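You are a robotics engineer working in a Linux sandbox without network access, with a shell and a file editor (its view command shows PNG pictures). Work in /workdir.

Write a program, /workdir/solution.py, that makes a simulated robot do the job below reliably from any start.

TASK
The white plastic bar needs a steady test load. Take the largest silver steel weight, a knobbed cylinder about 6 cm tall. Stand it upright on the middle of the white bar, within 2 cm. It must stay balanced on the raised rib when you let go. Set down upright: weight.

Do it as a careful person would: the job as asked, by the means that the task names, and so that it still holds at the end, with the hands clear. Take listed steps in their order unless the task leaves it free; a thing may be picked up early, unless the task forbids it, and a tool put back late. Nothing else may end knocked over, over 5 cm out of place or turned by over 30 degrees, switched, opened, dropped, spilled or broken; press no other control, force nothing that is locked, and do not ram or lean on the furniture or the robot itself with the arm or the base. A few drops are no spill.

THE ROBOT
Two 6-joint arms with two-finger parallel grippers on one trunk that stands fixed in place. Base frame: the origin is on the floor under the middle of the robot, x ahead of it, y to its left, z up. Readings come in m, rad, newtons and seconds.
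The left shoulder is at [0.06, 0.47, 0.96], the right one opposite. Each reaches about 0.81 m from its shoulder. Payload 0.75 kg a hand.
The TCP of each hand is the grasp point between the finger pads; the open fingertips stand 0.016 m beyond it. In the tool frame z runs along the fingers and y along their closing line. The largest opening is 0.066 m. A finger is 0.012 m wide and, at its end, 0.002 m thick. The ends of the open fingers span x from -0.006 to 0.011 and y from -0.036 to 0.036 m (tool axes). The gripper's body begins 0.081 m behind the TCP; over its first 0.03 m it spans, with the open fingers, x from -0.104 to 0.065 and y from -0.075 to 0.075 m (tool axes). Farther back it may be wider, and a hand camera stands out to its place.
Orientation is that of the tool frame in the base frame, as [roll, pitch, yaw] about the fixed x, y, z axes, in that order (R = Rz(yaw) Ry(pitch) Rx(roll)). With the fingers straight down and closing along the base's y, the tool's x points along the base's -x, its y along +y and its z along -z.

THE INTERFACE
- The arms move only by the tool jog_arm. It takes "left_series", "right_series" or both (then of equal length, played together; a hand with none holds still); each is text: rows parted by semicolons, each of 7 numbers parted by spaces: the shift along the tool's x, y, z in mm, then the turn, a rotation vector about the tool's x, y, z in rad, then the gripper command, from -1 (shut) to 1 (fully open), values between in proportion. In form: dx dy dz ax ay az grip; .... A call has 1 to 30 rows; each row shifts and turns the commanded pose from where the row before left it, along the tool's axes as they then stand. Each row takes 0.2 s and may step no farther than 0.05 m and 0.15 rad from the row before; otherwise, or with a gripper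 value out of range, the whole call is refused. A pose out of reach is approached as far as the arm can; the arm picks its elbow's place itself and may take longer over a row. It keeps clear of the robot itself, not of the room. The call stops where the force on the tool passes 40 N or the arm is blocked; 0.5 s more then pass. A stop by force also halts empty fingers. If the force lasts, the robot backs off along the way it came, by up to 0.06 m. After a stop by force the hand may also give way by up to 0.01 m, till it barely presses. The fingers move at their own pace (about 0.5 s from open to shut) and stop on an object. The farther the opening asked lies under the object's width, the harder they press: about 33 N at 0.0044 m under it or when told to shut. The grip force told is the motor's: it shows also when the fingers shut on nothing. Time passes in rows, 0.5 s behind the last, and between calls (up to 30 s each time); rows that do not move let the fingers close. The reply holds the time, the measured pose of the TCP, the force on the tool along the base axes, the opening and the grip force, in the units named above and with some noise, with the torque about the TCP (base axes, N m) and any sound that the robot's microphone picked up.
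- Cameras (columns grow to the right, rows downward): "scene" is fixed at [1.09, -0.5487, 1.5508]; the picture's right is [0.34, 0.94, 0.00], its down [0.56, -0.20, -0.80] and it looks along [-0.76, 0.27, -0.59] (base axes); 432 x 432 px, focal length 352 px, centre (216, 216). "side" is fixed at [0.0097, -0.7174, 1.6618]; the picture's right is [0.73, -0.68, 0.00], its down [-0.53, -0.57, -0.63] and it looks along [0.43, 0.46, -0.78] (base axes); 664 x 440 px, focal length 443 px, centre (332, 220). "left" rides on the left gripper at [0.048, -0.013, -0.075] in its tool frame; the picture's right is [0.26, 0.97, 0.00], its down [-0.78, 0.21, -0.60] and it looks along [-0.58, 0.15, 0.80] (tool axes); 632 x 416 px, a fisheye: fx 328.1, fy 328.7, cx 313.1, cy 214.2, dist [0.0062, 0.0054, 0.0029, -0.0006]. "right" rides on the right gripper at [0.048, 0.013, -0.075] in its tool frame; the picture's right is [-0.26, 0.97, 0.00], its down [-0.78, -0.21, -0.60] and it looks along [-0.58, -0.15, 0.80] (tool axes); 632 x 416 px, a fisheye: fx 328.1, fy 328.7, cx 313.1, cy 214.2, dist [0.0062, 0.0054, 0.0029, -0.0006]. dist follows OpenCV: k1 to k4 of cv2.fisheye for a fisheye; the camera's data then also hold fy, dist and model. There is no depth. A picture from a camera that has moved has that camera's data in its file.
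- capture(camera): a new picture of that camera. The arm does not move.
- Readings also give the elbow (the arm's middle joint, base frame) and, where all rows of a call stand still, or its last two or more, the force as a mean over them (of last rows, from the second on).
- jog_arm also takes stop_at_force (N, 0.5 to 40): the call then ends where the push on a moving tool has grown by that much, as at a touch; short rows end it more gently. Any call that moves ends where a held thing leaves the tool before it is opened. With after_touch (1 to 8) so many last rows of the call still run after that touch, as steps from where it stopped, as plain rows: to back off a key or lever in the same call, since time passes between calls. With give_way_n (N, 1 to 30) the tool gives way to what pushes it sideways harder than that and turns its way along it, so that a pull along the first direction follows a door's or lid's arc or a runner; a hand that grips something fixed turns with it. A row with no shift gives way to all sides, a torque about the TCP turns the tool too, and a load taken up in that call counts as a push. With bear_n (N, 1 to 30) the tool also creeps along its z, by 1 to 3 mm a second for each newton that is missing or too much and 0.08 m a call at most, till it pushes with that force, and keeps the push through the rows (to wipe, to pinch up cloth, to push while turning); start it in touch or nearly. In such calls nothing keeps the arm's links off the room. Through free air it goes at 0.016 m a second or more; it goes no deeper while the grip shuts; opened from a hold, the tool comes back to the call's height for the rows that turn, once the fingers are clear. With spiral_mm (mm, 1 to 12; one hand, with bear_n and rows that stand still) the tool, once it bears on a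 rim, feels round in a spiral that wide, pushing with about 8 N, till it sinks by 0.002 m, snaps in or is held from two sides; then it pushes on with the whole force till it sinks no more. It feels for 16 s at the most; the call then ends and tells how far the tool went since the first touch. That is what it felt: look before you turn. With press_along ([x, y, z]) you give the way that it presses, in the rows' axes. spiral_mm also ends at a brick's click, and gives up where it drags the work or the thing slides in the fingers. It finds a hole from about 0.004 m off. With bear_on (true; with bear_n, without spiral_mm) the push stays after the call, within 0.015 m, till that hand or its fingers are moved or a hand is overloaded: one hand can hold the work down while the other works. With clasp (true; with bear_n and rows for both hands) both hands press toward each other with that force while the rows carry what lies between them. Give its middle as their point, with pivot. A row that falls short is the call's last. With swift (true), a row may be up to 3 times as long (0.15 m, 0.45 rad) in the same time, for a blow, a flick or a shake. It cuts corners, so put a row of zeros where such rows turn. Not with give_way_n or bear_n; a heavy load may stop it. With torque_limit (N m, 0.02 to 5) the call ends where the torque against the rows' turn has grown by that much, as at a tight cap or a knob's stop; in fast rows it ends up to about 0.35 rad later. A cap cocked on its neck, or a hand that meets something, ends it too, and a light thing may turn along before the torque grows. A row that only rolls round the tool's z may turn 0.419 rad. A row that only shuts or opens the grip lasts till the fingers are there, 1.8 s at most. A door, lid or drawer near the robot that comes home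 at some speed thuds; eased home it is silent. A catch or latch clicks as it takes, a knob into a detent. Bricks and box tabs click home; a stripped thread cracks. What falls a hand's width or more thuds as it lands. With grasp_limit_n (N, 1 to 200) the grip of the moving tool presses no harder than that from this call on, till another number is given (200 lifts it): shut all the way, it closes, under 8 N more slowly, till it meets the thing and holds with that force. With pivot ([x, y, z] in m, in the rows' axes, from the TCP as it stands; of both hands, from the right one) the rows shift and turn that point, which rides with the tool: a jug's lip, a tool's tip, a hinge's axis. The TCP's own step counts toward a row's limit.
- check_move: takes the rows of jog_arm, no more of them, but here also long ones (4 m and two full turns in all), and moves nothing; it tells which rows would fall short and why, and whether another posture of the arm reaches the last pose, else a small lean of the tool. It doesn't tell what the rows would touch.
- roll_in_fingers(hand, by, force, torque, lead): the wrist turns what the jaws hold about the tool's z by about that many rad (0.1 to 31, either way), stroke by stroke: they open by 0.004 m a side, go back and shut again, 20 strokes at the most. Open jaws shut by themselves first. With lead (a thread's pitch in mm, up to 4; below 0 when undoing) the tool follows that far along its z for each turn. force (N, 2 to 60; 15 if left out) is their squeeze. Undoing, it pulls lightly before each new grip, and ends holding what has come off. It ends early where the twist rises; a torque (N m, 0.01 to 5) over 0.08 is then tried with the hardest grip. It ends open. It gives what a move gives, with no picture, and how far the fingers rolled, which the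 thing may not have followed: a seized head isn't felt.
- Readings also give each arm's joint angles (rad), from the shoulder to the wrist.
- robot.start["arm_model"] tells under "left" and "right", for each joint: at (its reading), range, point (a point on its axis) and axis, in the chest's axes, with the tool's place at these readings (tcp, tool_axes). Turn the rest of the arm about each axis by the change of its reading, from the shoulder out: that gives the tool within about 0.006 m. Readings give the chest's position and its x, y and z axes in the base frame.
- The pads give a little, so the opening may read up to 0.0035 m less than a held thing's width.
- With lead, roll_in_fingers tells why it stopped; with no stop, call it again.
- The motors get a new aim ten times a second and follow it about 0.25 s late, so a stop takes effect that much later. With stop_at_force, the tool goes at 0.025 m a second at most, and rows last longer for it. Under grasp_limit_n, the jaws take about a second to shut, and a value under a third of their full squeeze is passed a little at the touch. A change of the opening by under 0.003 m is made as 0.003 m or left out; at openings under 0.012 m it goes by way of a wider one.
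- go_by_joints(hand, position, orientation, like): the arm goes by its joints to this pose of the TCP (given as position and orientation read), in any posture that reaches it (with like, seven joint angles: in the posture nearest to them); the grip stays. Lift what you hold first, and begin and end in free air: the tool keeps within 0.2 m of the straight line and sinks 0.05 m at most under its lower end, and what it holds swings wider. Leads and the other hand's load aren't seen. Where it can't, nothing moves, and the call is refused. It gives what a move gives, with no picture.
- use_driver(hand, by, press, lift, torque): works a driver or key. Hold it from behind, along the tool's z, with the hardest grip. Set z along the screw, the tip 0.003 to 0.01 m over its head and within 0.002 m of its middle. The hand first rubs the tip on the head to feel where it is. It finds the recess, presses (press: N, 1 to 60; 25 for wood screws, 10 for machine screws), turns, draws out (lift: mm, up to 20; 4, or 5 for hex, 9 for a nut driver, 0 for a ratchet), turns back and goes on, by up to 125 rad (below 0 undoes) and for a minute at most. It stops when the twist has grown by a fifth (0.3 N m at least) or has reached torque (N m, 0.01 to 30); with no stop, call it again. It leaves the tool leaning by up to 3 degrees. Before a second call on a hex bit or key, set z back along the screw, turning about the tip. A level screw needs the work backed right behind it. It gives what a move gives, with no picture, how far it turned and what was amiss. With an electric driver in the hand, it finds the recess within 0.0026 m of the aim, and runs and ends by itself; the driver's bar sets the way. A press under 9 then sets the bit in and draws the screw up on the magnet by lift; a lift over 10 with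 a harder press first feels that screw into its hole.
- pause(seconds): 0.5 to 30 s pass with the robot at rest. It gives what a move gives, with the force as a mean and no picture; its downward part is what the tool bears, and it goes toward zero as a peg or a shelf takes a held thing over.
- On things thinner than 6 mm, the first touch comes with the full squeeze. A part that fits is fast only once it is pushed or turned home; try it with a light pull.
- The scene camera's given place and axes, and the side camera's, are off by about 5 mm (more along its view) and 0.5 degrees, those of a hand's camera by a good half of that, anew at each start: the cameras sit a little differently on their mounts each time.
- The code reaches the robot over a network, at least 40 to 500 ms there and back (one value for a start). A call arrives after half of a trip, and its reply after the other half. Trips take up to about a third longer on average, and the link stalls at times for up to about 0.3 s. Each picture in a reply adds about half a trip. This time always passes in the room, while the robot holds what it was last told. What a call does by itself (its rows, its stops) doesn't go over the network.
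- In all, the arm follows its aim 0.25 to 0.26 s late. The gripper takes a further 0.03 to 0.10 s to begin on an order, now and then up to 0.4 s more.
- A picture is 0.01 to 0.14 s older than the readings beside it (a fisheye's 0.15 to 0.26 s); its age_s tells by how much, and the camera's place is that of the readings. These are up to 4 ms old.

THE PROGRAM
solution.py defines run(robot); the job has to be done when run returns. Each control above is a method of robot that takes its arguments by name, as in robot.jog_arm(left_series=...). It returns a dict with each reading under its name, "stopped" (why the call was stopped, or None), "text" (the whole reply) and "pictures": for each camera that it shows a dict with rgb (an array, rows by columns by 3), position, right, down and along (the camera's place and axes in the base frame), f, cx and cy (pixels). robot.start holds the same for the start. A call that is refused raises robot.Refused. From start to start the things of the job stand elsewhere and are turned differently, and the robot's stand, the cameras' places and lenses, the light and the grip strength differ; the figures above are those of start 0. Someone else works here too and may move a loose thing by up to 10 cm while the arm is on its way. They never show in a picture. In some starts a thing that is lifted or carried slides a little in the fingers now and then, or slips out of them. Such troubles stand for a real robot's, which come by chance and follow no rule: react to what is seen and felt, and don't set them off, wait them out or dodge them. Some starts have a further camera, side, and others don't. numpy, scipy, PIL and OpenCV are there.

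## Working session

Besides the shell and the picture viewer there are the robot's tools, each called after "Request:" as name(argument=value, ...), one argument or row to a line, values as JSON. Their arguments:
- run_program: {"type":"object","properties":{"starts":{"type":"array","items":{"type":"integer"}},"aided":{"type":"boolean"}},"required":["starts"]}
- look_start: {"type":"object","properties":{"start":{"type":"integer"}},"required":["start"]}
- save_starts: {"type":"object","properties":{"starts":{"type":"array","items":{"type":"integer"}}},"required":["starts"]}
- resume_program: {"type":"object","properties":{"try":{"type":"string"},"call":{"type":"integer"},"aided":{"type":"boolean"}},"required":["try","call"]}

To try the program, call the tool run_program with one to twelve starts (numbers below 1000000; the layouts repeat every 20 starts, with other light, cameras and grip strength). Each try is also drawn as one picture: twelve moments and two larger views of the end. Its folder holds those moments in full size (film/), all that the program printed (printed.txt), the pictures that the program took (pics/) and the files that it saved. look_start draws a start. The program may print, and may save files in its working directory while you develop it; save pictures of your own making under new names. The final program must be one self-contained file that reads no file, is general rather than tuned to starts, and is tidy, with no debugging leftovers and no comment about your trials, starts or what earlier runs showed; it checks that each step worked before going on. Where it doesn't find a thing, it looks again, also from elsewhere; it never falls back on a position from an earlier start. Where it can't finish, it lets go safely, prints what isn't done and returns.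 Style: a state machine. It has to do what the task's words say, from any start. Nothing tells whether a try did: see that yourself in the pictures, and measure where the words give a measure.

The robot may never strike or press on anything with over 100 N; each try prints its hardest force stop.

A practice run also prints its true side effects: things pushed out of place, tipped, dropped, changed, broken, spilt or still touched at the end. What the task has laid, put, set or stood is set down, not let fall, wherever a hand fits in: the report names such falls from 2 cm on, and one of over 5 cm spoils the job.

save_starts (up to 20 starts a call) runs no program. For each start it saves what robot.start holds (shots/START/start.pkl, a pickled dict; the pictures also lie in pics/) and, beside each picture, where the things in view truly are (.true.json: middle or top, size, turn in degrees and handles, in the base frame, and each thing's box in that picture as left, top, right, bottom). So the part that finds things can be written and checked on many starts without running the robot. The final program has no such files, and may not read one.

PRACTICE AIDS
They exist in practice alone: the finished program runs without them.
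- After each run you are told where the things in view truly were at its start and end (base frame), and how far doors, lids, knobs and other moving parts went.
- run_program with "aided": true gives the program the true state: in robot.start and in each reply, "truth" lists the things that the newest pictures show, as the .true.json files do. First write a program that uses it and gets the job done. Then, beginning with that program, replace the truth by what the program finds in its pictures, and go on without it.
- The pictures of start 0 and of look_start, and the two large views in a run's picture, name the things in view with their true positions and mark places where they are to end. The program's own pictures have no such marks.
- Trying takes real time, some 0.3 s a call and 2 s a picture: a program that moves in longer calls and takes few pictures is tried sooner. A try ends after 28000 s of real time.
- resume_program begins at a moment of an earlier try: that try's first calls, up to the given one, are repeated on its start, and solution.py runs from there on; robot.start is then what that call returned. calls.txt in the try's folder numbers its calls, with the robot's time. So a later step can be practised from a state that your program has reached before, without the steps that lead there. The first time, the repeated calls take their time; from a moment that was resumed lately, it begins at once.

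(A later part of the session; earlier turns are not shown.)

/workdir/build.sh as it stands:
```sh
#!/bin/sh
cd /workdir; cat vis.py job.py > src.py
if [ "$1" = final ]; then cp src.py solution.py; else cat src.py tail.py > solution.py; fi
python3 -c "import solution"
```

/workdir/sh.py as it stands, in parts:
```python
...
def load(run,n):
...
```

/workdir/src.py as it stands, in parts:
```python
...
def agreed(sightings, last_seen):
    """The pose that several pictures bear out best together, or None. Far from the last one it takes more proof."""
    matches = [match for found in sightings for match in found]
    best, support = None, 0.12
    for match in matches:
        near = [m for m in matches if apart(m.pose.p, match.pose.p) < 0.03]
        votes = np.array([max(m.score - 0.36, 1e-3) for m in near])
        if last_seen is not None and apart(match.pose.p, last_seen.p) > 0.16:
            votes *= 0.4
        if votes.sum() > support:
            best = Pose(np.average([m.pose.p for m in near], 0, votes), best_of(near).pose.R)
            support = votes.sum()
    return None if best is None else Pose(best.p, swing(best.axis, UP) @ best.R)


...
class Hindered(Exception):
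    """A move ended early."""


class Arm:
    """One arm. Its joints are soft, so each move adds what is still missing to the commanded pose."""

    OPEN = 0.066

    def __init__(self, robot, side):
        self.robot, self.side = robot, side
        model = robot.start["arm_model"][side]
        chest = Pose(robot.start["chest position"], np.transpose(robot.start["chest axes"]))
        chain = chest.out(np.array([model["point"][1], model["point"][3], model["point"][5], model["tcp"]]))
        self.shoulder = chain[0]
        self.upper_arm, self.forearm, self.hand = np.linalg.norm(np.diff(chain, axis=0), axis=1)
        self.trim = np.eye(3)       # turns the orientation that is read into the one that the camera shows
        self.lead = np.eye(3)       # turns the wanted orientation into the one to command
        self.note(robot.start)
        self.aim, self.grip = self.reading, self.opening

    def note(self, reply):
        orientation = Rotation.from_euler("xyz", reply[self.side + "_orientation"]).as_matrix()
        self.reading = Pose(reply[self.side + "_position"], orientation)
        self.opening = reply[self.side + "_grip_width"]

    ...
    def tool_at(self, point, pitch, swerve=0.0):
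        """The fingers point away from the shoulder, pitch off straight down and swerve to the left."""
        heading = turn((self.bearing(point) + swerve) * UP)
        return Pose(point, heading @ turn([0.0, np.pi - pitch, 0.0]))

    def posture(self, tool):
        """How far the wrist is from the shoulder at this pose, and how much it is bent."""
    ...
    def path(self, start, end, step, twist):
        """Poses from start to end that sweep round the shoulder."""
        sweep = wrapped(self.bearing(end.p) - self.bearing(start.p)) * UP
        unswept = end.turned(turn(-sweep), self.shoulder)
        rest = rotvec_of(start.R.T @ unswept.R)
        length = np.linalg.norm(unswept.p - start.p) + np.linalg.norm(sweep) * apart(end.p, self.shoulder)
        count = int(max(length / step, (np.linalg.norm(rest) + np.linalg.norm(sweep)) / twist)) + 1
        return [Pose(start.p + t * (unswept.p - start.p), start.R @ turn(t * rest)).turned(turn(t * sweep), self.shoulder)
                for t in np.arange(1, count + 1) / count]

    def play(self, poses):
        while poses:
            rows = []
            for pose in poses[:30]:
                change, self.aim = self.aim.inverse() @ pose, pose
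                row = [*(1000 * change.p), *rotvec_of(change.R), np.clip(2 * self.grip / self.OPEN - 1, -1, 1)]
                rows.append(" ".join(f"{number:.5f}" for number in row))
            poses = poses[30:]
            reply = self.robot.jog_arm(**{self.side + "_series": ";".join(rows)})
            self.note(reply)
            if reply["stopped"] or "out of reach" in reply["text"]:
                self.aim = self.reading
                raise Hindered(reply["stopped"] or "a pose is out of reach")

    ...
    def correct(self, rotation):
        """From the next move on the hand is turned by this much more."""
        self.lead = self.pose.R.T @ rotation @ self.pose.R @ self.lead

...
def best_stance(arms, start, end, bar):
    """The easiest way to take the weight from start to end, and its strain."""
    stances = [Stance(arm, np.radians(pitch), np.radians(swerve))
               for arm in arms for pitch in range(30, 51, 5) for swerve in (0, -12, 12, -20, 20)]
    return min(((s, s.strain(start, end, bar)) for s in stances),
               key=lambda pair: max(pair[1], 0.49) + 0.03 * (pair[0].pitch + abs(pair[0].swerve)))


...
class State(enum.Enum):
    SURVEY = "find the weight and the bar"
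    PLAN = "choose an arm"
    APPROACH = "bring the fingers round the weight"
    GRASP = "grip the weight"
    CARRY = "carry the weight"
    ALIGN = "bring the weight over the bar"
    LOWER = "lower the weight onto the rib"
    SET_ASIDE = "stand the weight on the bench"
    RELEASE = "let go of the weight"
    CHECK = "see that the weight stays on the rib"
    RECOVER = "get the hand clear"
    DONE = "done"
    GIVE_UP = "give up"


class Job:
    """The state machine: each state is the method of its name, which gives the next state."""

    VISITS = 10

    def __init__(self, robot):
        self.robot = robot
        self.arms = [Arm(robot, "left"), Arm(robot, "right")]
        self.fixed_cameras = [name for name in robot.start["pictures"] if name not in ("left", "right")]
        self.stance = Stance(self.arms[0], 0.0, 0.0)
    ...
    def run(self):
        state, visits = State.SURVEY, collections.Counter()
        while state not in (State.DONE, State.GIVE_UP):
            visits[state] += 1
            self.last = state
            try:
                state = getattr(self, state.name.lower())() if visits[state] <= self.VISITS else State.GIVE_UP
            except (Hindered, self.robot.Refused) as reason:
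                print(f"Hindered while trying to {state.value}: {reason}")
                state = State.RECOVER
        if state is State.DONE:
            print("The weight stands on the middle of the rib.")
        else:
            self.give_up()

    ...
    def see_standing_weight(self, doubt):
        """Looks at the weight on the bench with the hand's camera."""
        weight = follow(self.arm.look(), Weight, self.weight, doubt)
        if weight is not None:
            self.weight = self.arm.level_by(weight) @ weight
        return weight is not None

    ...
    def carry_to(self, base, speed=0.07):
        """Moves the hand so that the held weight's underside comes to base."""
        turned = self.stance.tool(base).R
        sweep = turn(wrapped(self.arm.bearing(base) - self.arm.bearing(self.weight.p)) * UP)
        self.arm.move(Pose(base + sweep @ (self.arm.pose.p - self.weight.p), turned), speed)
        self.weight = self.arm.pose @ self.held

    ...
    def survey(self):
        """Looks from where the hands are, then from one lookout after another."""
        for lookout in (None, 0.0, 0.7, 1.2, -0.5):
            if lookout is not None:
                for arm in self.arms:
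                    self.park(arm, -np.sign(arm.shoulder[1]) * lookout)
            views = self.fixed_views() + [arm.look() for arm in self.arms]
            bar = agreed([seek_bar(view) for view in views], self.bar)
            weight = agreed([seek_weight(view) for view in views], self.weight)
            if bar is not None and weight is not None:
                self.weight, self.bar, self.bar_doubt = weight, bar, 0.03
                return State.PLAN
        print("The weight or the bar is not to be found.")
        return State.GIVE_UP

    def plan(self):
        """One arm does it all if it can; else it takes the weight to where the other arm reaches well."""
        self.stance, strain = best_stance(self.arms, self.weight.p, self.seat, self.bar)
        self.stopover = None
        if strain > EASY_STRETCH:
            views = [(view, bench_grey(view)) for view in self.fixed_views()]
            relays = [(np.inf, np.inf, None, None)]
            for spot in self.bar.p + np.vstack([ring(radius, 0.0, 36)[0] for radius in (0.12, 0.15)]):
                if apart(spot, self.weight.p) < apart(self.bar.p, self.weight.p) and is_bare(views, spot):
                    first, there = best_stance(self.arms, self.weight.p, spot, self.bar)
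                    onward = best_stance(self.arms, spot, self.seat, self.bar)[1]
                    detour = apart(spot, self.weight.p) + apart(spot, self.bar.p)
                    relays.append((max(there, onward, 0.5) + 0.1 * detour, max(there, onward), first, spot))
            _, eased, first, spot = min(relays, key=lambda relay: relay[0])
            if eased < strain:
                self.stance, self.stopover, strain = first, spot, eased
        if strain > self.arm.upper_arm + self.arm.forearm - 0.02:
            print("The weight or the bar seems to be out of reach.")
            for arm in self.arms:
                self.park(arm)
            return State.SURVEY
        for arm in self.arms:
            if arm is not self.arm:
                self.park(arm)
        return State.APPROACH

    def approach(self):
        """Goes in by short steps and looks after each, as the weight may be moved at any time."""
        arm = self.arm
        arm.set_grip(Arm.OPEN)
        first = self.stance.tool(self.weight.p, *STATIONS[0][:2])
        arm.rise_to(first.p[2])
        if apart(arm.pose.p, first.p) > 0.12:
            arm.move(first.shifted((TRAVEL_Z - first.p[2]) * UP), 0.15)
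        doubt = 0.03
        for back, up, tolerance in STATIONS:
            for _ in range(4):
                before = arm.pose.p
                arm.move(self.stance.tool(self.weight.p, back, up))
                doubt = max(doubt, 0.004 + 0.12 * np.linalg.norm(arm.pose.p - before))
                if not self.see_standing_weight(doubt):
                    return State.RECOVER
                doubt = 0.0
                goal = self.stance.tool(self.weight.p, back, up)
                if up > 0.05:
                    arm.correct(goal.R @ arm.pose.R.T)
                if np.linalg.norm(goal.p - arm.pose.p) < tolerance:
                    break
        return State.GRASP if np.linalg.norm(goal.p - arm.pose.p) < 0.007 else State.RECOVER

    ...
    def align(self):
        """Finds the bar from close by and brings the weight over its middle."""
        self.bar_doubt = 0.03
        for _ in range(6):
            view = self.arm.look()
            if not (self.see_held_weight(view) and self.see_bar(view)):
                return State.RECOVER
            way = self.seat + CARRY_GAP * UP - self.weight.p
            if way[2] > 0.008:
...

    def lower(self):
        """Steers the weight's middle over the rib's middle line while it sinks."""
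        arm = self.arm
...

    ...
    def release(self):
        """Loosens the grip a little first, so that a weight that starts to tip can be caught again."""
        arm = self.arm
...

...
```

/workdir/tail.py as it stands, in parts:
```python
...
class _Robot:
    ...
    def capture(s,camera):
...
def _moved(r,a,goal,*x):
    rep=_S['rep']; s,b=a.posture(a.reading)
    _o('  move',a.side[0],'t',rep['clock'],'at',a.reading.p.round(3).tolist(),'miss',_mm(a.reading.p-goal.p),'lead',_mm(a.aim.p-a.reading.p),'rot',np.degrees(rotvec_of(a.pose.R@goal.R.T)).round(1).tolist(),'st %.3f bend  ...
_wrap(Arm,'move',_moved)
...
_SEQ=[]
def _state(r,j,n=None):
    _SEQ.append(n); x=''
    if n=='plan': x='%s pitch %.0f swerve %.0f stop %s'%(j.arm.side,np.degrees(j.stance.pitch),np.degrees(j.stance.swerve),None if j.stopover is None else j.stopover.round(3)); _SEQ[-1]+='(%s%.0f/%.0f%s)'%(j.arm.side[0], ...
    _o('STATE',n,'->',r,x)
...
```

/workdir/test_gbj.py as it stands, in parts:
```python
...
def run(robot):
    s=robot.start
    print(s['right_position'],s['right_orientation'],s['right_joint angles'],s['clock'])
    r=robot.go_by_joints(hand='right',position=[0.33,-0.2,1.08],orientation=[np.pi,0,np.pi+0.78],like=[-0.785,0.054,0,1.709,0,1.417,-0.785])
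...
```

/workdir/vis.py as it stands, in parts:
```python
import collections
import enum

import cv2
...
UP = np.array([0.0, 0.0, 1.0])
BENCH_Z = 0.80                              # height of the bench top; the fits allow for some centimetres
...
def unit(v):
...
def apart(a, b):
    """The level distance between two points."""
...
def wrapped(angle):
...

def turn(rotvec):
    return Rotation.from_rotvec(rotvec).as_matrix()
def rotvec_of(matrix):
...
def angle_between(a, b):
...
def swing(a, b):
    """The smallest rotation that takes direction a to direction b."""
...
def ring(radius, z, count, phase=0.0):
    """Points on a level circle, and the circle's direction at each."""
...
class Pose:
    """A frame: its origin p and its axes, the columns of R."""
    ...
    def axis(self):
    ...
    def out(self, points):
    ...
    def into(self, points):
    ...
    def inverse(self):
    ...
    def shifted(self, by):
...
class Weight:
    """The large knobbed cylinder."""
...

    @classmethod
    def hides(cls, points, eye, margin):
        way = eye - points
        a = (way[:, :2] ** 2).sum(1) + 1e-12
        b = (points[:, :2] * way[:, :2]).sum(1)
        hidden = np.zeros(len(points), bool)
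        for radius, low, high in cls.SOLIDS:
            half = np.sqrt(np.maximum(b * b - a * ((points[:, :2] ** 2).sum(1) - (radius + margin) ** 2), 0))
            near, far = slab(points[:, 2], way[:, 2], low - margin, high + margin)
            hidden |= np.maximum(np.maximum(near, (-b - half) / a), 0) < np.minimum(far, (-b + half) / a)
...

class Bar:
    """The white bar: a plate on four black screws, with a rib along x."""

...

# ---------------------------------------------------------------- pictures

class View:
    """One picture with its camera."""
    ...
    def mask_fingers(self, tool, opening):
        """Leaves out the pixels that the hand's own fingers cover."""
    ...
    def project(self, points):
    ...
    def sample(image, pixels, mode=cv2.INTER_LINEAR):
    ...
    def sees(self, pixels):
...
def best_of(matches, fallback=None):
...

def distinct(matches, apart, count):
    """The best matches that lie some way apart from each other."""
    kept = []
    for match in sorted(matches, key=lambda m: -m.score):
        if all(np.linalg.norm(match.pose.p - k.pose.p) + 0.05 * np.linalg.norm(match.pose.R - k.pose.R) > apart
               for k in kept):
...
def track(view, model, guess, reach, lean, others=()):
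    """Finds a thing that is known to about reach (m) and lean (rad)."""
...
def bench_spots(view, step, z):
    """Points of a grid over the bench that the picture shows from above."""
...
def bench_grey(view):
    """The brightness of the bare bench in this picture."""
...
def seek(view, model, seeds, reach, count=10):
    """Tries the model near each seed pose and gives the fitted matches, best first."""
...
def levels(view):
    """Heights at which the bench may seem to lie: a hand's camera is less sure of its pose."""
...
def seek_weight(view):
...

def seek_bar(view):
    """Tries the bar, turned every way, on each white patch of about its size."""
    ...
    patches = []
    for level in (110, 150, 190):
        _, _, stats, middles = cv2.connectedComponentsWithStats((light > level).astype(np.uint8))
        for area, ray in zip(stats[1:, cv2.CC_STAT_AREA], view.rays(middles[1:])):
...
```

View /workdir/v/a.png

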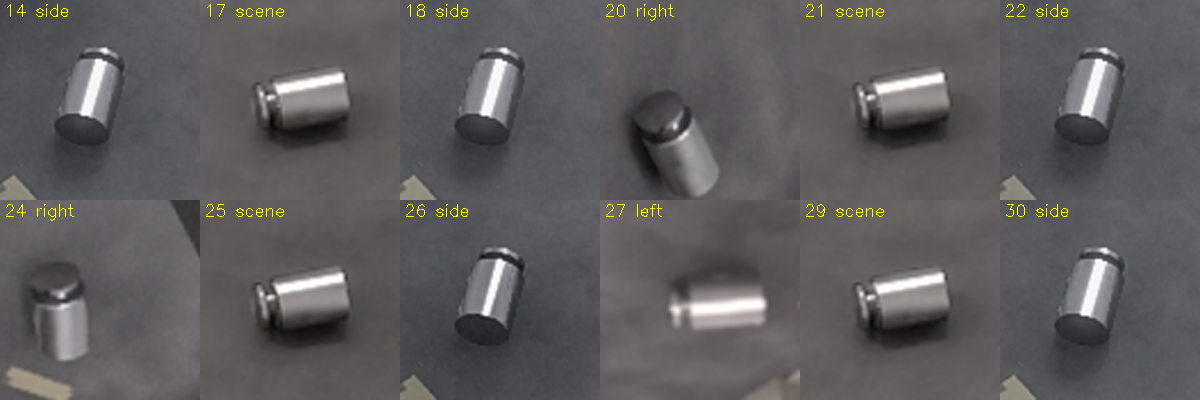

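```bash
cd /workdir && python3 - <<'E'
v=open('vis.py').read()
def rep(a,b):
    global v
    assert v.count(a)==1,a
    v=v.replace(a,b)
rep('''import collections
import enum
''','''"""Stands the largest steel test weight upright on the middle of the white bar's rib.

Both things are found by fitting their outlines to the pictures. The arms are soft and their readings are
off, so every fine move is steered by what the hand's camera shows. The job itself is the state machine Job.
"""
import collections
import contextlib
import enum
import itertools
''')
rep('''def turn(rotvec):''','''def level(v):
    return v * [1.0, 1.0, 0.0]


def turn(rotvec):''')
rep('''    @classmethod
    def hides(cls, points, eye, margin):
        way = eye - points
''','''    @classmethod
    def lowest(cls, pose):
        """The height of its lowest point."""
        return pose.p[2] - cls.RADIUS * np.linalg.norm(level(pose.axis))

    @classmethod
    def hides(cls, points, eye, margin):
        way = eye - points
''')
rep('''class Bar:
''','''class FallenWeight(Weight):
    """The weight on its side, with x upward."""

    TOP = np.array([[0.019 * np.cos(t), 0.019 * np.sin(t), z] for t in (-0.5, 0.0, 0.5) for z in (0.01, 0.025, 0.04)])
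    AROUND = ring(1.0, 1.0, 32)[0][:, ::-1] * [-0.019, 0.04, 0.055] + Weight.MIDDLE


class Bar:
''')
rep('''def seek_bar(view):''','''def seek_fallen_weight(view, near):
    """Tries the weight on its side, turned every way, around the place where it was last seen."""
    turns = [turn(yaw * UP) @ turn([0.0, -np.pi / 2, 0.0]) for yaw in np.arange(16) * np.pi / 8]
    spots = [spot for z in levels(view) for spot in bench_spots(view, 0.05, z + Weight.RADIUS)]
    seeds = [Pose(spot - R @ Weight.MIDDLE, R) for spot in spots if apart(spot, near) < 0.25 for R in turns]
    return seek(view, FallenWeight, seeds, 0.035)


def seek_bar(view):''')
rep('''def distinct(matches, apart, count):
    """The best matches that lie some way apart from each other."""''','''def distinct(matches, gap, count):
    """The best matches that lie some way apart from each other."""''')
rep("match.pose.R - k.pose.R) > apart","match.pose.R - k.pose.R) > gap")
rep('''    for level in (110, 150, 190):
        _, _, stats, middles = cv2.connectedComponentsWithStats((light > level).astype(np.uint8))''','''    for white in (110, 150, 190):
        _, _, stats, middles = cv2.connectedComponentsWithStats((light > white).astype(np.uint8))''')
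open('vis.py','w').write(v)
E
cat > job.py <<'E'


def follow(view, model, guess, reach, others=()):
    """The pose of a thing that is within reach of the guess, or None if it is not there."""
    lean = 0.02 + 2 * reach
    match = track(view, model, guess, reach, lean, others)
    strayed = match.pose.p - guess.p
    near = np.linalg.norm(strayed) < 0.006 + 1.5 * reach and abs(strayed[2]) < 0.006 + 0.7 * reach
    near = near and angle_between(match.pose.axis, guess.axis) < 0.05 + 1.5 * lean
    return match.pose if near and match.seen > 0.12 and match.score > min(0.34 + 4 * reach, 0.46) else None


def fallen(pose):
    return pose.axis[2] < 0.5


def settling(pose):
    """The rotation that sets a thing's axis upright, or level if the thing has fallen."""
    return swing(pose.axis, level(pose.axis) if fallen(pose) else UP)


def agreed(sightings, last_seen):
    """The pose that several pictures bear out best together, or None. Far from the last one it takes more proof."""
    matches = [match for found in sightings for match in found]
    best, support = None, 0.12
    for match in matches:
        near = [m for m in matches
                if apart(m.pose.p, match.pose.p) < 0.03 and angle_between(m.pose.axis, match.pose.axis) < 0.5]
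        votes = np.array([max(m.score - 0.36, 1e-3) for m in near])
        if last_seen is not None and apart(match.pose.p, last_seen.p) > 0.16:
            votes *= 0.4
        if votes.sum() > support:
            best = Pose(np.average([m.pose.p for m in near], 0, votes), best_of(near).pose.R)
            support = votes.sum()
    return None if best is None else best.turned(settling(best), best.p)


def is_bare(views, spot, radius):
    """Whether some picture shows nothing but bench around the spot. Each view comes with the bench's grey."""
    disc = spot + np.vstack([ring(r, 0.0, 16)[0] for r in np.arange(radius, 0.005, -0.01)])
    for view, bench in views:
        pixels = view.project(disc)
        greys = view.sample(view.grey, pixels)
        if view.sees(pixels).all() and np.ptp(greys) < 0.35 * bench and abs(greys.mean() - bench) < 0.25 * bench:
            return True
    return False


# ---------------------------------------------------------------- the arms

class Hindered(Exception):
    """A move ended early."""


class Arm:
    """One arm. Its joints are soft, so each move adds what is still missing to the commanded pose."""

    OPEN = 0.066
    BENDS = np.radians([10, 110])   # of the wrist; a straight one can't follow a path
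    MOST_TWIST = 2.8                # of the two joints on either side of that bend

    def __init__(self, robot, side):
        self.robot, self.side = robot, side
        model = robot.start["arm_model"][side]
        chest = Pose(robot.start["chest position"], np.transpose(robot.start["chest axes"]))
        chain = chest.out(np.array([model["point"][1], model["point"][3], model["point"][5], model["tcp"]]))
        self.shoulder = chain[0]
        self.upper_arm, self.forearm, self.hand = np.linalg.norm(np.diff(chain, axis=0), axis=1)
        self.trim = np.eye(3)       # turns the orientation that is read into the one that the camera shows
        self.lead = np.eye(3)       # turns the wanted orientation into the one to command
        self.note(robot.start)
        self.aim, self.grip, self.home = self.reading, self.opening, self.joints

    def note(self, reply):
        orientation = Rotation.from_euler("xyz", reply[self.side + "_orientation"]).as_matrix()
        self.reading = Pose(reply[self.side + "_position"], orientation)
        self.opening = reply[self.side + "_grip_width"]
        self.joints = list(reply[self.side + "_joint angles"])
        self.upthrust = reply[self.side + "_contact_force"][2]

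    @property
    def pose(self):
        return Pose(self.reading.p, self.trim @ self.reading.R)

    @property
    def holds(self):
        return self.grip == 0 and self.opening > 0.012

    def bearing(self, point):
        return np.arctan2(*(point - self.shoulder)[1::-1])

    def place(self, bearing, reach, z):
        return np.r_[self.shoulder[:2] + reach * np.array([np.cos(bearing), np.sin(bearing)]), z]

    def sweep(self, start, end):
        """The rotation vector of the turn round the shoulder from one point to another."""
        return wrapped(self.bearing(end) - self.bearing(start)) * UP

    def tool_at(self, point, pitch, swerve=0.0):
        """The fingers point away from the shoulder, pitch off straight down and swerve to the left."""
        heading = turn((self.bearing(point) + swerve) * UP)
        return Pose(point, heading @ turn([0.0, np.pi - pitch, 0.0]))

    def stretch(self, tool):
        """How far the wrist is from the shoulder at this pose."""
        return float(np.linalg.norm(tool.p - self.hand * tool.axis - self.shoulder))

    def wrist_allows(self, tool):
        line, stretch = unit(tool.p - self.hand * tool.axis - self.shoulder), self.stretch(tool)
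        cosine = (stretch ** 2 + self.forearm ** 2 - self.upper_arm ** 2) / (2 * stretch * self.forearm)
        left = unit(np.cross(UP, line))
        forearm = turn(left * np.arccos(min(cosine, 1.0))) @ line
        wrist = np.array([np.cross(left, forearm), left, forearm]) @ tool.R
        twists = np.arctan2([wrist[1, 2], wrist[2, 1]], [wrist[0, 2], -wrist[2, 0]])
        return self.BENDS[0] < angle_between(forearm, tool.axis) < self.BENDS[1] and max(abs(twists)) < self.MOST_TWIST

    def path(self, start, end, step, twist):
        """Poses from start to end that sweep round the shoulder."""
        sweep = self.sweep(start.p, end.p)
        unswept = end.turned(turn(-sweep), self.shoulder)
        way, rest = unswept.p - start.p, rotvec_of(start.R.T @ unswept.R)
        length = np.linalg.norm(way) + np.linalg.norm(sweep) * apart(end.p, self.shoulder)
        count = int(max(length / step, (np.linalg.norm(rest) + np.linalg.norm(sweep)) / twist)) + 1
        return [Pose(start.p + t * way, start.R @ turn(t * rest)).turned(turn(t * sweep), self.shoulder)
                for t in np.arange(1, count + 1) / count]

    def accept(self, reply):
        self.note(reply)
        if reply["stopped"] or "out of reach" in reply["text"]:
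            self.aim = self.reading
            raise Hindered(reply["stopped"] or "a pose is out of reach")

    def play(self, poses):
        for first in range(0, len(poses), 30):
            part, rows = poses[first:first + 30], []
            for before, pose in zip([self.aim] + part, part):
                change = before.inverse() @ pose
                row = [*(1000 * change.p), *rotvec_of(change.R), np.clip(2 * self.grip / self.OPEN - 1, -1, 1)]
                rows.append(" ".join(f"{number:.5f}" for number in row))
            reply = self.robot.jog_arm(**{self.side + "_series": ";".join(rows)})
            self.aim = part[-1]
            self.accept(reply)

    def move(self, goal, speed=0.08):
        target = Pose(self.aim.p + goal.p - self.reading.p, goal.R @ self.lead)
        if self.holds:
            speed = min(speed, 0.03 if max(self.stretch(goal), self.stretch(self.pose)) > 0.49 else 0.06)
        self.play(self.path(self.aim, target, 0.2 * speed, 0.08) + [target])

    def travel(self, goal):
        """A long move through free air. A wrist that has flipped or wound up is unwound on the way."""
        twist, bend, roll = self.joints[-3:]
        if bend > 0 and max(abs(twist), abs(roll)) < self.MOST_TWIST:
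            self.move(goal, 0.18)
        else:
            orientation = Rotation.from_matrix(goal.R).as_euler("xyz").tolist()
            reply = self.robot.go_by_joints(hand=self.side, position=goal.p.tolist(), orientation=orientation,
                                            like=self.home)
            self.aim = goal
            self.accept(reply)

    def shift(self, by, speed=0.08):
        self.move(Pose(self.reading.p + by, self.aim.R @ self.lead.T), speed)

    def rise_to(self, height):
        for _ in range(5):
            if self.reading.p[2] < height - 0.004:
                self.shift((height - self.reading.p[2] + 0.004) * UP)

    def rise_by(self, height):
        self.rise_to(self.reading.p[2] + height)

    def set_grip(self, opening):
        self.grip = opening
        self.play([self.aim] * 4)

    def correct(self, rotation):
        """From the next move on the hand is turned by this much more."""
        self.lead = self.pose.R.T @ rotation @ self.pose.R @ self.lead

    def look(self):
        view = View(self.robot.capture(camera=self.side)["pictures"][self.side])
        view.camera = view.camera.turned(self.trim, self.reading.p)
        view.mask_fingers(self.pose, self.opening)
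        return view

    def level_by(self, thing):
        """Trims the hand's orientation so that this thing rests on a level bench; gives the change of frame."""
        change = settling(thing)
        self.trim = change @ self.trim
        return Pose(np.zeros(3)).turned(change, self.reading.p)


# ---------------------------------------------------------------- planning

GRASP_HEIGHT = 0.035        # of the fingers over the weight's underside
CARRY_GAP = 0.016           # of the weight's underside over the bench or the rib
TURNING_HEIGHT = 0.075      # of the fingers over the bench while they turn a fallen weight
TRAVEL_Z = BENCH_Z + 0.20
BAR_ZONE = 0.11             # nearer to the bar's middle, a weight has to clear the rib
EASY_STRETCH = 0.54         # nearer to a straight elbow, the joints' friction reads as a collision
LIFT_MARGIN = 0.03          # it does so sooner where the arm lifts the load and draws it in
GRIPPER_HEELS = np.array([[0.065, 0.0, -0.09], [-0.104, 0.0, -0.09]])
STATIONS = ((0.14, 0.07, 0.02), (0.055, 0.055, 0.006), (0.03, 0.03, 0.006),
            (0.014, 0.012, 0.005), (0.0, 0.0, 0.003))   # back from and above the grasp, and how exactly


def station(grasp, back, up):
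    """A pose on the way in to a grasp."""
    return grasp.shifted(up * UP - back * level(grasp.axis))


def fouls(tool, bar):
    """Whether the gripper's body comes too near to the bench or the bar."""
    heels = np.abs(bar.into(tool.out(GRIPPER_HEELS))[:, :2]), tool.out(GRIPPER_HEELS)[:, 2] - bar.p[2]
    return bool(np.any(heels[1] < 0.015 + Bar.HEIGHT * np.all(heels[0] < [0.09, 0.05], axis=1)))


def strain_of(arm, grasp, onward, bar):
    """The arm's largest stretch in taking the weight and going through the onward poses; infinite if it can't."""
    poses = [station(grasp, back, up) for back, up, _ in STATIONS] + onward
    if fouls(grasp, bar) or not all(arm.wrist_allows(pose) for pose in poses):
        return np.inf
    return max(arm.stretch(grasp) + LIFT_MARGIN, *map(arm.stretch, poses))


class Stance:
    """An arm and the way its hand is turned while it handles the upright weight."""

    def __init__(self, arm, pitch, swerve):
        self.arm, self.pitch, self.swerve = arm, pitch, swerve

    def tool(self, base):
        """The pose that grips a weight standing at base."""
        return self.arm.tool_at(base + GRASP_HEIGHT * UP, self.pitch, self.swerve)

    def grasp(self, weight):
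        return self.tool(weight.p)

    def strain(self, start, end, bar):
        carry_z = bar.p[2] + Bar.HEIGHT + CARRY_GAP
        onward = [self.tool(np.r_[(start + t * (end - start))[:2], carry_z]) for t in np.linspace(0, 1, 6)]
        onward += [station(self.tool(end), back, up) for back, up, _ in STATIONS]
        return strain_of(self.arm, self.tool(start), onward, bar)


def best_stance(arms, start, end, bar):
    """The easiest way to take the weight from start to end, and its strain."""
    stances = [Stance(arm, np.radians(pitch), np.radians(swerve))
               for arm in arms for pitch in range(30, 51, 5) for swerve in (0, -12, 12, -20, 20)]
    return min(((s, s.strain(start, end, bar)) for s in stances),
               key=lambda pair: max(pair[1], 0.49) + 0.03 * (pair[0].pitch + abs(pair[0].swerve)))


def best_relay(arms, start, bar, views):
    """The easiest way to a bare spot from which the bar is reached well: its stance, strain and spot."""
    relays = [(np.inf, None, np.inf, None)]
    for spot in bar.p + np.vstack([ring(radius, 0.0, 36)[0] for radius in (0.12, 0.15)]):
        if apart(spot, start) < apart(bar.p, start) and is_bare(views, spot, 0.05):
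            stance, there = best_stance(arms, start, spot, bar)
            strain = max(there, best_stance(arms, spot, bar.out(Bar.HEIGHT * UP), bar)[1])
            relays.append((max(strain, 0.5) + 0.1 * (apart(spot, start) + apart(spot, bar.p)), stance, strain, spot))
    return min(relays, key=lambda relay: relay[0])[1:]


class Righting:
    """A way to take the fallen weight to a spot near the shoulder.

    A hand that leans well over the knob stands it up there. Any other lays it down crosswise, so that the
    next grasp can lean that way.
    """

    def __init__(self, arm, lean, roll, flip, spot=None, yaw=0.0):
        self.arm, self.lean, self.roll, self.flip, self.spot, self.yaw = arm, lean, roll, flip, spot, yaw
        self.stands_up = lean > 0.6

    def grasp(self, weight):
        across = unit(np.cross(UP, weight.axis))
        down = np.c_[np.cross(UP, across) * self.flip, across * self.flip, -UP]
        leaning = turn(self.roll * weight.axis) @ turn(self.lean * across) @ down
        return Pose(weight.out(Weight.MIDDLE) + 0.004 * UP, leaning)

    def turning(self, weight):
        """The rotation that the weight is to make on its way to the spot."""
        rising = swing(weight.axis, UP) if self.stands_up else settling(weight)
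        return turn(self.arm.sweep(weight.p, self.spot) + self.yaw * UP) @ rising

    def strain(self, weight, bar):
        grasp, turning = self.grasp(weight), self.turning(weight)
        end = Pose(self.spot + (Weight.MIDDLE[2] if self.stands_up else Weight.RADIUS) * UP, turning @ grasp.R)
        if fouls(end, bar) or abs(turning @ weight.axis @ unit(level(self.spot - self.arm.shoulder))) > 0.5:
            return np.inf
        lifted = [Pose(np.r_[pose.p[:2], bar.p[2] + TURNING_HEIGHT], pose.R) for pose in (grasp, end)]
        return strain_of(self.arm, grasp, self.arm.path(*lifted, 0.05, 0.2) + [end], bar)


def best_righting(arms, weight, bar, views):
    """The easiest way to deal with a fallen weight, and its strain."""
    best = (np.inf, None, np.inf)
    for arm in arms:
        spots = [arm.place(bearing, reach, bar.p[2]) for reach in (0.38, 0.43) for bearing in np.arange(-1.2, 1.2, 0.1)]
        spots = [spot for spot in spots if apart(spot, bar.p) > 0.2 and is_bare(views, spot, 0.07)]
        spot = min(spots + [np.r_[weight.p[:2], bar.p[2]]] * (apart(weight.p, arm.shoulder) < 0.48 or not spots),
                   key=lambda spot: apart(spot, weight.p))
        for lean, roll, flip in itertools.product(np.radians(range(-50, 51, 10)), (0.0, -0.2, 0.2), (1, -1)):
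            if strain_of(arm, Righting(arm, lean, roll, flip).grasp(weight), [], bar) < min(best[0], 0.6):
                for yaw in np.radians(range(-120, 121, 30)):
                    righting = Righting(arm, lean, roll, flip, spot, yaw)
                    strain = righting.strain(weight, bar)
                    cost = max(strain, 0.5) + 0.05 * (not righting.stands_up) + 0.03 * abs(roll) + 0.005 * abs(yaw)
                    best = min(best, (cost, righting, strain), key=lambda choice: choice[0])
    return best[1:]


# ---------------------------------------------------------------- the job

class State(enum.Enum):
    SURVEY = "find the weight and the bar"
    PLAN = "choose an arm"
    APPROACH = "bring the fingers round the weight"
    GRASP = "grip the weight"
    CARRY = "carry the weight"
    ALIGN = "bring the weight over the bar"
    LOWER = "lower the weight onto the rib"
    RELEASE = "let go of the weight"
    CHECK = "see that the weight stays on the rib"
    TURN_UP = "turn the fallen weight"
    PUT_BACK = "take the weight away from the bar"
    SET_ASIDE = "set the weight down on the bench"
    RECOVER = "get the hand clear"
    DONE = "done"
    GIVE_UP = "give up"


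class Job:
    """The state machine: each state is the method of its name, which gives the next state."""

    VISITS = 16     # to any one state, at the most

    def __init__(self, robot):
        self.robot = robot
        self.arms = [Arm(robot, "left"), Arm(robot, "right")]
        self.fixed_cameras = [name for name in robot.start["pictures"] if name not in ("left", "right")]
        self.stance = Stance(self.arms[0], 0.0, 0.0)
        self.weight = self.bar = None
        self.held = None            # the weight's pose in the tool frame
        self.origin = None          # the weight's pose before it was picked up
        self.stopover = None        # where the weight is left for the other arm
        self.bar_doubt = 0.03
        self.setbacks = 0           # since the weight was picked up

    @property
    def arm(self):
        return self.stance.arm

    @property
    def seat(self):
        return self.bar.out(Bar.HEIGHT * UP)

    @property
    def clearance(self):
        """Of the weight over the bench."""
        return Weight.lowest(self.weight) - Weight.lowest(self.origin)

    @property
    def grips_body(self):
        return self.arm.holds and -0.0045 < self.arm.opening - 2 * Weight.RADIUS < 0.002

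    def run(self):
        state, visits = State.SURVEY, collections.Counter()
        while state not in (State.DONE, State.GIVE_UP):
            visits[state] += 1
            if visits[state] > self.VISITS:
                print(f"Tried too often to {state.value}.")
                break
            try:
                state = getattr(self, state.name.lower())()
            except (Hindered, self.robot.Refused) as reason:
                print(f"Hindered while trying to {state.value}: {reason}")
                state = State.RECOVER
        self.finish(state is State.DONE)

    def finish(self, done):
        """Leaves nothing in the fingers and the hand clear, and says how things stand."""
        for step in (self.put_back, self.set_aside, self.set_aside):
            with contextlib.suppress(Hindered, self.robot.Refused):
                if self.arm.holds:
                    step()
        with contextlib.suppress(Hindered, self.robot.Refused):
            if not self.arm.holds:
                self.park(self.arm)
        print("The weight stands on the middle of the rib." if done else "Not done: the weight is not on the rib.")

    # -------- seeing

    def fixed_views(self):
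        return [View(self.robot.capture(camera=name)["pictures"][name]) for name in self.fixed_cameras]

    def bench_views(self):
        return [(view, bench_grey(view)) for view in self.fixed_views()]

    def see_resting_weight(self, doubt):
        """Looks at the weight on the bench with the hand's camera."""
        weight = follow(self.arm.look(), Weight, self.weight, doubt)
        if weight is not None:
            self.weight = self.arm.level_by(weight) @ weight
        return weight is not None

    def see_held_weight(self, view):
        """Finds how the weight sits in the fingers, where it may have slid or swung. True if it sits firmly."""
        if not self.grips_body:
            return False
        guess = self.arm.pose @ self.held
        match = track(view, Weight, guess, 0.004, 0.03)
        for slid, lean in ((0.0, 0.1), (0.012, 0.1), (0.006, 0.25)):
            if match.score < 0.5:
                match = best_of([match, track(view, Weight, guess.shifted(-slid * UP), 0.012, lean)])
        if match.score < (0.38 if np.linalg.norm(match.pose.p - guess.p) < 0.003 else 0.45):
            return False
        self.weight, self.held = match.pose, self.arm.pose.inverse() @ match.pose
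        return self.weight.into(self.arm.pose.p)[2] < 0.047

    def see_bar(self, view):
        bar = follow(view, Bar, self.bar, self.bar_doubt, [(Weight, self.weight)])
        if bar is not None:
            change = self.arm.level_by(bar)
            self.bar, self.weight, self.bar_doubt = change @ bar, change @ self.weight, 0.005
        return bar is not None

    def stands_on_rib(self, doubt):
        view = self.arm.look()
        weight = follow(view, Weight, self.weight, doubt)
        if weight is None:
            return False
        self.weight, self.bar_doubt = weight, doubt
        if not self.see_bar(view):
            return False
        along, across, height = self.bar.into(self.weight.p)
        return (abs(along) < 0.018 and abs(across) < 0.005 and abs(height - Bar.HEIGHT) < 0.004
                and angle_between(self.weight.axis, UP) < 0.06)

    # -------- moving

    @staticmethod
    def park(arm, bearing=0.0):
        """Takes the empty hand up and in, with the fingers straight down."""
        goal = arm.tool_at(arm.place(bearing, 0.30, TRAVEL_Z + 0.08), 0.0)
        if np.linalg.norm(arm.reading.p - goal.p) > 0.04 or angle_between(arm.pose.axis, goal.axis) > 0.2:
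            with contextlib.suppress(Hindered):
                arm.rise_to(TRAVEL_Z - 0.02)
            arm.lead = arm.trim = np.eye(3)
            arm.travel(goal)

    def lift_to(self, clearance):
        self.arm.rise_by(clearance - self.clearance)
        self.weight = self.arm.pose @ self.held

    def carry_to(self, base, speed=0.07):
        """Moves the hand so that the held weight's underside comes to base."""
        offset = turn(self.arm.sweep(self.weight.p, base)) @ (self.arm.pose.p - self.weight.p)
        self.arm.move(Pose(base + offset, self.stance.tool(base).R), speed)
        self.weight = self.arm.pose @ self.held

    def back_off(self):
        self.arm.rise_by(0.02)
        self.arm.shift(0.03 * UP - 0.08 * level(self.arm.pose.axis), 0.05)

    # -------- the states

    def survey(self):
        """Looks from where the hands are, then from one lookout after another."""
        for lookout in (None, 0.0, 0.7, 1.2, -0.5):
            if lookout is not None:
                for arm in self.arms:
                    self.park(arm, -np.sign(arm.shoulder[1]) * lookout)
            views = self.fixed_views() + [arm.look() for arm in self.arms]
            bar = agreed([seek_bar(view) for view in views], self.bar)
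            sightings = [seek_weight(view) for view in views]
            if self.weight is not None:
                sightings += [seek_fallen_weight(view, self.weight.p) for view in views]
            weight = agreed(sightings, self.weight)
            if bar is not None and weight is not None:
                self.weight, self.bar = weight, bar
                return State.PLAN
        print("The weight or the bar is not to be found.")
        return State.GIVE_UP

    def plan(self):
        """One arm does it all if it can; else it takes the weight to where the other arm reaches well."""
        self.stopover = None
        if fallen(self.weight):
            stance, strain = best_righting(self.arms, self.weight, self.bar, self.bench_views())
        else:
            stance, strain = best_stance(self.arms, self.weight.p, self.seat, self.bar)
            if strain > EASY_STRETCH:
                relay = best_relay(self.arms, self.weight.p, self.bar, self.bench_views())
                if relay[1] < strain:
                    stance, strain, self.stopover = relay
        if strain > self.arm.upper_arm + self.arm.forearm - 0.02:
            print("The weight or the bar seems to be out of reach.")
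            for arm in self.arms:
                self.park(arm)
            return State.SURVEY
        self.stance = stance
        for arm in self.arms:
            if arm is not self.arm:
                self.park(arm)
        if angle_between(self.arm.pose.axis, -UP) > 0.2:
            self.park(self.arm, self.arm.bearing(self.weight.p))
        return State.APPROACH

    def approach(self):
        """Goes in by short steps and looks after each, as the weight may be moved at any time."""
        arm = self.arm
        arm.set_grip(Arm.OPEN)
        first = station(self.stance.grasp(self.weight), *STATIONS[0][:2])
        arm.move(first.shifted((TRAVEL_Z - first.p[2]) * UP), 0.15)
        doubt = 0.03
        for back, up, tolerance in STATIONS:
            for _ in range(4):
                before = arm.pose.p
                arm.move(station(self.stance.grasp(self.weight), back, up))
                if not self.see_resting_weight(max(doubt, 0.004 + 0.12 * np.linalg.norm(arm.pose.p - before))):
                    return State.RECOVER
                doubt = 0.0
                goal = station(self.stance.grasp(self.weight), back, up)
                if up > 0.05:
                    arm.correct(goal.R @ arm.pose.R.T)
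                if np.linalg.norm(goal.p - arm.pose.p) < tolerance:
                    break
        return State.GRASP if np.linalg.norm(goal.p - arm.pose.p) < 0.007 else State.RECOVER

    def grasp(self):
        self.origin, self.setbacks = self.weight, 0
        self.held = self.arm.pose.inverse() @ self.weight
        self.arm.set_grip(0.0)
        if self.see_held_weight(self.arm.look()) and angle_between(self.weight.axis, self.origin.axis) < 0.15:
            return State.TURN_UP if fallen(self.origin) else State.CARRY
        self.arm.set_grip(Arm.OPEN)
        return State.RECOVER

    def carry(self):
        """Takes the weight, no higher than it need be, to the stopover or to where the bar is in view."""
        goal = self.stopover
        if goal is None:
            goal = self.seat - 0.05 * unit(level(self.stance.tool(self.seat).axis))
        for _ in range(10):
            way = level(goal - self.weight.p)
            step = way / (1 + np.linalg.norm(way) // 0.1)
            near_bar = any(apart(self.weight.p + t * step, self.bar.p) < BAR_ZONE for t in (0.0, 0.5, 1.0))
            height = CARRY_GAP + Bar.HEIGHT * near_bar
            self.lift_to(height)
            if not self.see_held_weight(self.arm.look()):
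                return State.RECOVER
            if np.linalg.norm(way) < 0.015:
                return State.ALIGN if self.stopover is None else State.SET_ASIDE
            if self.clearance > height - 0.006:
                self.carry_to(self.weight.p + step + (height - self.clearance) * UP)
        return State.RECOVER

    def align(self):
        """Finds the bar from close by and brings the weight over its middle."""
        self.bar_doubt = 0.03
        for _ in range(6):
            view = self.arm.look()
            if not (self.see_held_weight(view) and self.see_bar(view)):
                return State.RECOVER
            way = self.seat + CARRY_GAP * UP - self.weight.p
            if way[2] > 0.006:
                self.arm.rise_by(way[2])
            elif np.linalg.norm(way[:2]) < 0.012:
                return State.LOWER
            else:
                self.carry_to(self.weight.p + way, 0.05)
                self.bar_doubt += 0.12 * np.linalg.norm(way)
        return State.RECOVER

    def lower(self):
        """Steers the weight's middle over the rib's middle line while it sinks."""
        arm = self.arm
        for _ in range(40):
            view = arm.look()
            if not (self.see_held_weight(view) and self.see_bar(view)):
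                return State.RECOVER
            along, across, _ = self.bar.into(self.weight.out(Weight.MIDDLE))
            gap, tilt = self.weight.p[2] - self.seat[2], angle_between(self.weight.axis, UP)
            if Weight.lowest(self.weight) < self.seat[2] + 0.0006:
                if abs(across) < 0.003 and abs(along) < 0.012 and tilt < 0.09:
                    arm.shift(-0.004 * UP)
                    return State.RELEASE
                arm.rise_by(0.012)
                continue
            if tilt > 0.045 and 0.008 < gap < 0.02:
                arm.correct(swing(self.weight.axis, UP))
            sink = np.clip(0.4 * gap, 0.002, 0.012)
            if abs(across) > 0.001 + 0.3 * gap or abs(along) > 0.005 + 0.3 * gap:
                sink = 0.0
            self.carry_to(self.weight.p - 0.8 * self.bar.R @ [along, across, 0.0] - sink * UP)
        return State.RECOVER

    def release(self):
        """Loosens the grip a little first, so that a weight that starts to tip can be caught again."""
        arm = self.arm
        self.weight = arm.pose @ self.held
        arm.set_grip(arm.opening + 0.005)
        if not self.stands_on_rib(0.005):
            arm.set_grip(0.0)
            return State.RECOVER
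        arm.set_grip(Arm.OPEN)
        self.back_off()
        return State.CHECK

    def check(self):
        self.robot.pause(seconds=2.0)
        for doubt in (0.015, 0.03):
            if self.stands_on_rib(doubt):
                return State.DONE
            self.arm.rise_by(0.02)
        self.park(self.arm, self.arm.bearing(self.weight.p))
        return State.SURVEY

    def turn_up(self):
        """Lifts the fallen weight and turns it on its way to the spot, then mends what the turn lacks."""
        arm, height = self.arm, Weight.lowest(self.origin) + TURNING_HEIGHT
        turned = self.stance.turning(self.origin) @ self.stance.grasp(self.origin).R
        arm.rise_to(height)
        if not self.see_held_weight(arm.look()):
            return State.RECOVER
        arm.move(Pose(np.r_[self.stance.spot[:2], height], turned))
        if not self.see_held_weight(arm.look()):
            return State.RECOVER
        if angle_between(self.weight.axis, UP) < 0.6:
            arm.move(Pose(arm.pose.p, settling(self.weight) @ turned))
        return State.SET_ASIDE

    def put_back(self):
        """Needs no picture: the hand goes so high that the weight clears the rib even if it hangs by its knob."""
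        arm = self.arm
        if apart(arm.pose.p, self.bar.p) < BAR_ZONE:
            arm.rise_to(Weight.lowest(self.origin) + Bar.HEIGHT + CARRY_GAP + Weight.HEIGHT)
            grasp = self.stance.grasp(self.origin)
            arm.move(Pose(np.r_[grasp.p[:2], arm.pose.p[2]], grasp.R))
        return State.SET_ASIDE

    def set_aside(self):
        """Lowers the weight until the hand no longer follows, as the bench bears it, and lets go."""
        arm, lost = self.arm, 0.0
        for _ in range(30):
            self.weight = arm.pose @ self.held
            sink, before, eased = np.clip(0.5 * self.clearance, 0.004, 0.012), arm.pose.p[2], arm.upthrust > -2
            arm.shift(-sink * UP)
            sunk = before - arm.pose.p[2]
            lost = lost + sink - sunk if eased and sunk < 0.4 * sink else 0.0
            if not arm.holds or (lost > 0.007 and (self.clearance < 0.015 or arm.upthrust > 9)):
                break
        else:
            return State.RECOVER
        arm.set_grip(Arm.OPEN)
        self.weight = self.weight.turned(settling(self.weight), self.weight.p)
        self.weight = self.weight.shifted(-self.clearance * UP)
        self.back_off()
        return State.PLAN if self.see_resting_weight(0.02) else State.RECOVER

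    def recover(self):
        """An empty hand gets clear and starts anew. A full one tries again, or else sets the weight down."""
        arm = self.arm
        if self.weight is None:
            return State.SURVEY
        if not arm.holds:
            with contextlib.suppress(Hindered):
                if arm.grip < Arm.OPEN:
                    arm.rise_by(0.02)
                    arm.set_grip(Arm.OPEN)
                if arm.pose.p[2] < TRAVEL_Z - 0.05:
                    self.back_off()
            if apart(self.weight.p, self.seat) < 0.02 and arm.pose.p[2] < TRAVEL_Z:
                self.weight = Pose(self.seat)
                return State.CHECK
            self.park(arm, arm.bearing(self.weight.p))
            return State.SURVEY
        self.setbacks += 1
        if self.setbacks > 3 or not self.grips_body:
            return State.PUT_BACK if self.setbacks < 6 else State.SET_ASIDE
        arm.rise_by(0.012)
        view = arm.look()
        if not self.see_held_weight(view):
            return State.PUT_BACK
        if fallen(self.origin):
            return State.TURN_UP
        self.bar_doubt = 0.03
        if apart(self.weight.p, self.bar.p) < BAR_ZONE and not self.see_bar(view):
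            self.bar = agreed([seek_bar(v) for v in self.fixed_views() + [view]], self.bar) or self.bar
            if self.stance.strain(self.origin.p, self.seat, self.bar) > EASY_STRETCH + 0.015:
                return State.PUT_BACK
        return State.CARRY


def run(robot):
    Job(robot).run()
E
python3 - <<'E'
t=open('/workdir/tail.py').read()
t=t.replace("s,b=a.posture(a.reading)","s,b=a.stretch(a.reading),a.joints[5]")
t=t.replace("""    if n=='plan': x=""","""    if n=='plan' and isinstance(j.stance,Righting): s=j.stance; x='%s lean %.0f roll %.1f flip %d yaw %.0f spot %s'%(j.arm.side,np.degrees(s.lean),s.roll,s.flip,np.degrees(s.yaw),s.spot.round(3)); _SEQ[-1]+='(%s lean%.0f)'%(j.arm.side[0],np.degrees(s.lean))
    elif n=='plan': x=""")
open('/workdir/tail.py','w').write(t)
E
./build.sh; export OMP_NUM_THREADS=1; cat > t3.py <<'E'
from sh import *
import time
L=pickle.load(open('runs/012_start107/log.pkl','rb'))
for k in range(13,33,4):
    S=[]
    for n in range(k,k+4):
        P,v=load('012_start107',n); t=time.time(); a=seek_fallen_weight(v,np.array([.477,-.07,.8])); t=time.time()-t; b=seek_weight(v); S+=[a,b]
        print(n,P['cam'],'%.1fs'%t,[(round(m.score,2),m.pose.out(Weight.MIDDLE).round(3).tolist(),round(np.degrees(np.arctan2(*m.pose.axis[1::-1])))) for m in a[:2]],[round(m.score,2) for m in b[:1]])
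    w=agreed(S,Pose([.477,-.07,.8])); print('=>',None if w is None else (w.out(Weight.MIDDLE).round(3),w.axis.round(2)))
    if k>20: break
E
python3 t3.py
```

```text
13 scene 3.4s [(0.49, [0.446, -0.121, 0.818], -135), (0.46, [0.487, 0.099, 0.818], -180)] [0.35]
14 side 4.4s [(0.57, [0.438, -0.114, 0.819], -136), (0.39, [0.438, -0.114, 0.82], -157)] [0.4]
15 left 2.3s [(0.35, [0.491, 0.151, 0.818], 92), (0.31, [0.493, 0.141, 0.815], -88)] [0.3]
16 right 17.8s [(0.44, [0.567, -0.208, 0.816], 84), (0.39, [0.491, 0.112, 0.821], 89)] [0.46]
=> (array([ 0.442, -0.118,  0.819]), array([-0.71, -0.7 , -0.  ]))
17 scene 3.5s [(0.5, [0.445, -0.12, 0.818], -135), (0.47, [0.487, 0.099, 0.818], 180)] [0.38]
18 side 4.2s [(0.57, [0.438, -0.114, 0.82], -136), (0.39, [0.501, 0.085, 0.82], -180)] [0.41]
19 left 2.4s [(0.38, [0.493, 0.15, 0.816], 91), (0.36, [0.493, 0.142, 0.817], -89)] [0.28]
20 right 5.8s [(0.68, [0.466, -0.116, 0.809], -144), (0.55, [0.478, -0.105, 0.805], 36)] [0.37]
=> (array([ 0.451, -0.115,  0.814]), array([-0.81, -0.59, -0.  ]))
21 scene 3.2s [(0.5, [0.446, -0.121, 0.818], -135), (0.45, [0.488, 0.097, 0.819], 180)] [0.35]
22 side 3.9s [(0.58, [0.438, -0.114, 0.819], -136), (0.4, [0.438, -0.115, 0.819], -157)] [0.4]
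23 left 8.2s [(0.43, [0.631, -0.232, 0.836], -48), (0.42, [0.479, 0.11, 0.828], -86)] [0.44]
24 right 12.3s [(0.55, [0.456, -0.127, 0.816], -144), (0.52, [0.472, -0.116, 0.803], 34)] [0.44]
=> (array([ 0.447, -0.122,  0.818]), array([-0.71, -0.7 ,  0.  ]))
```

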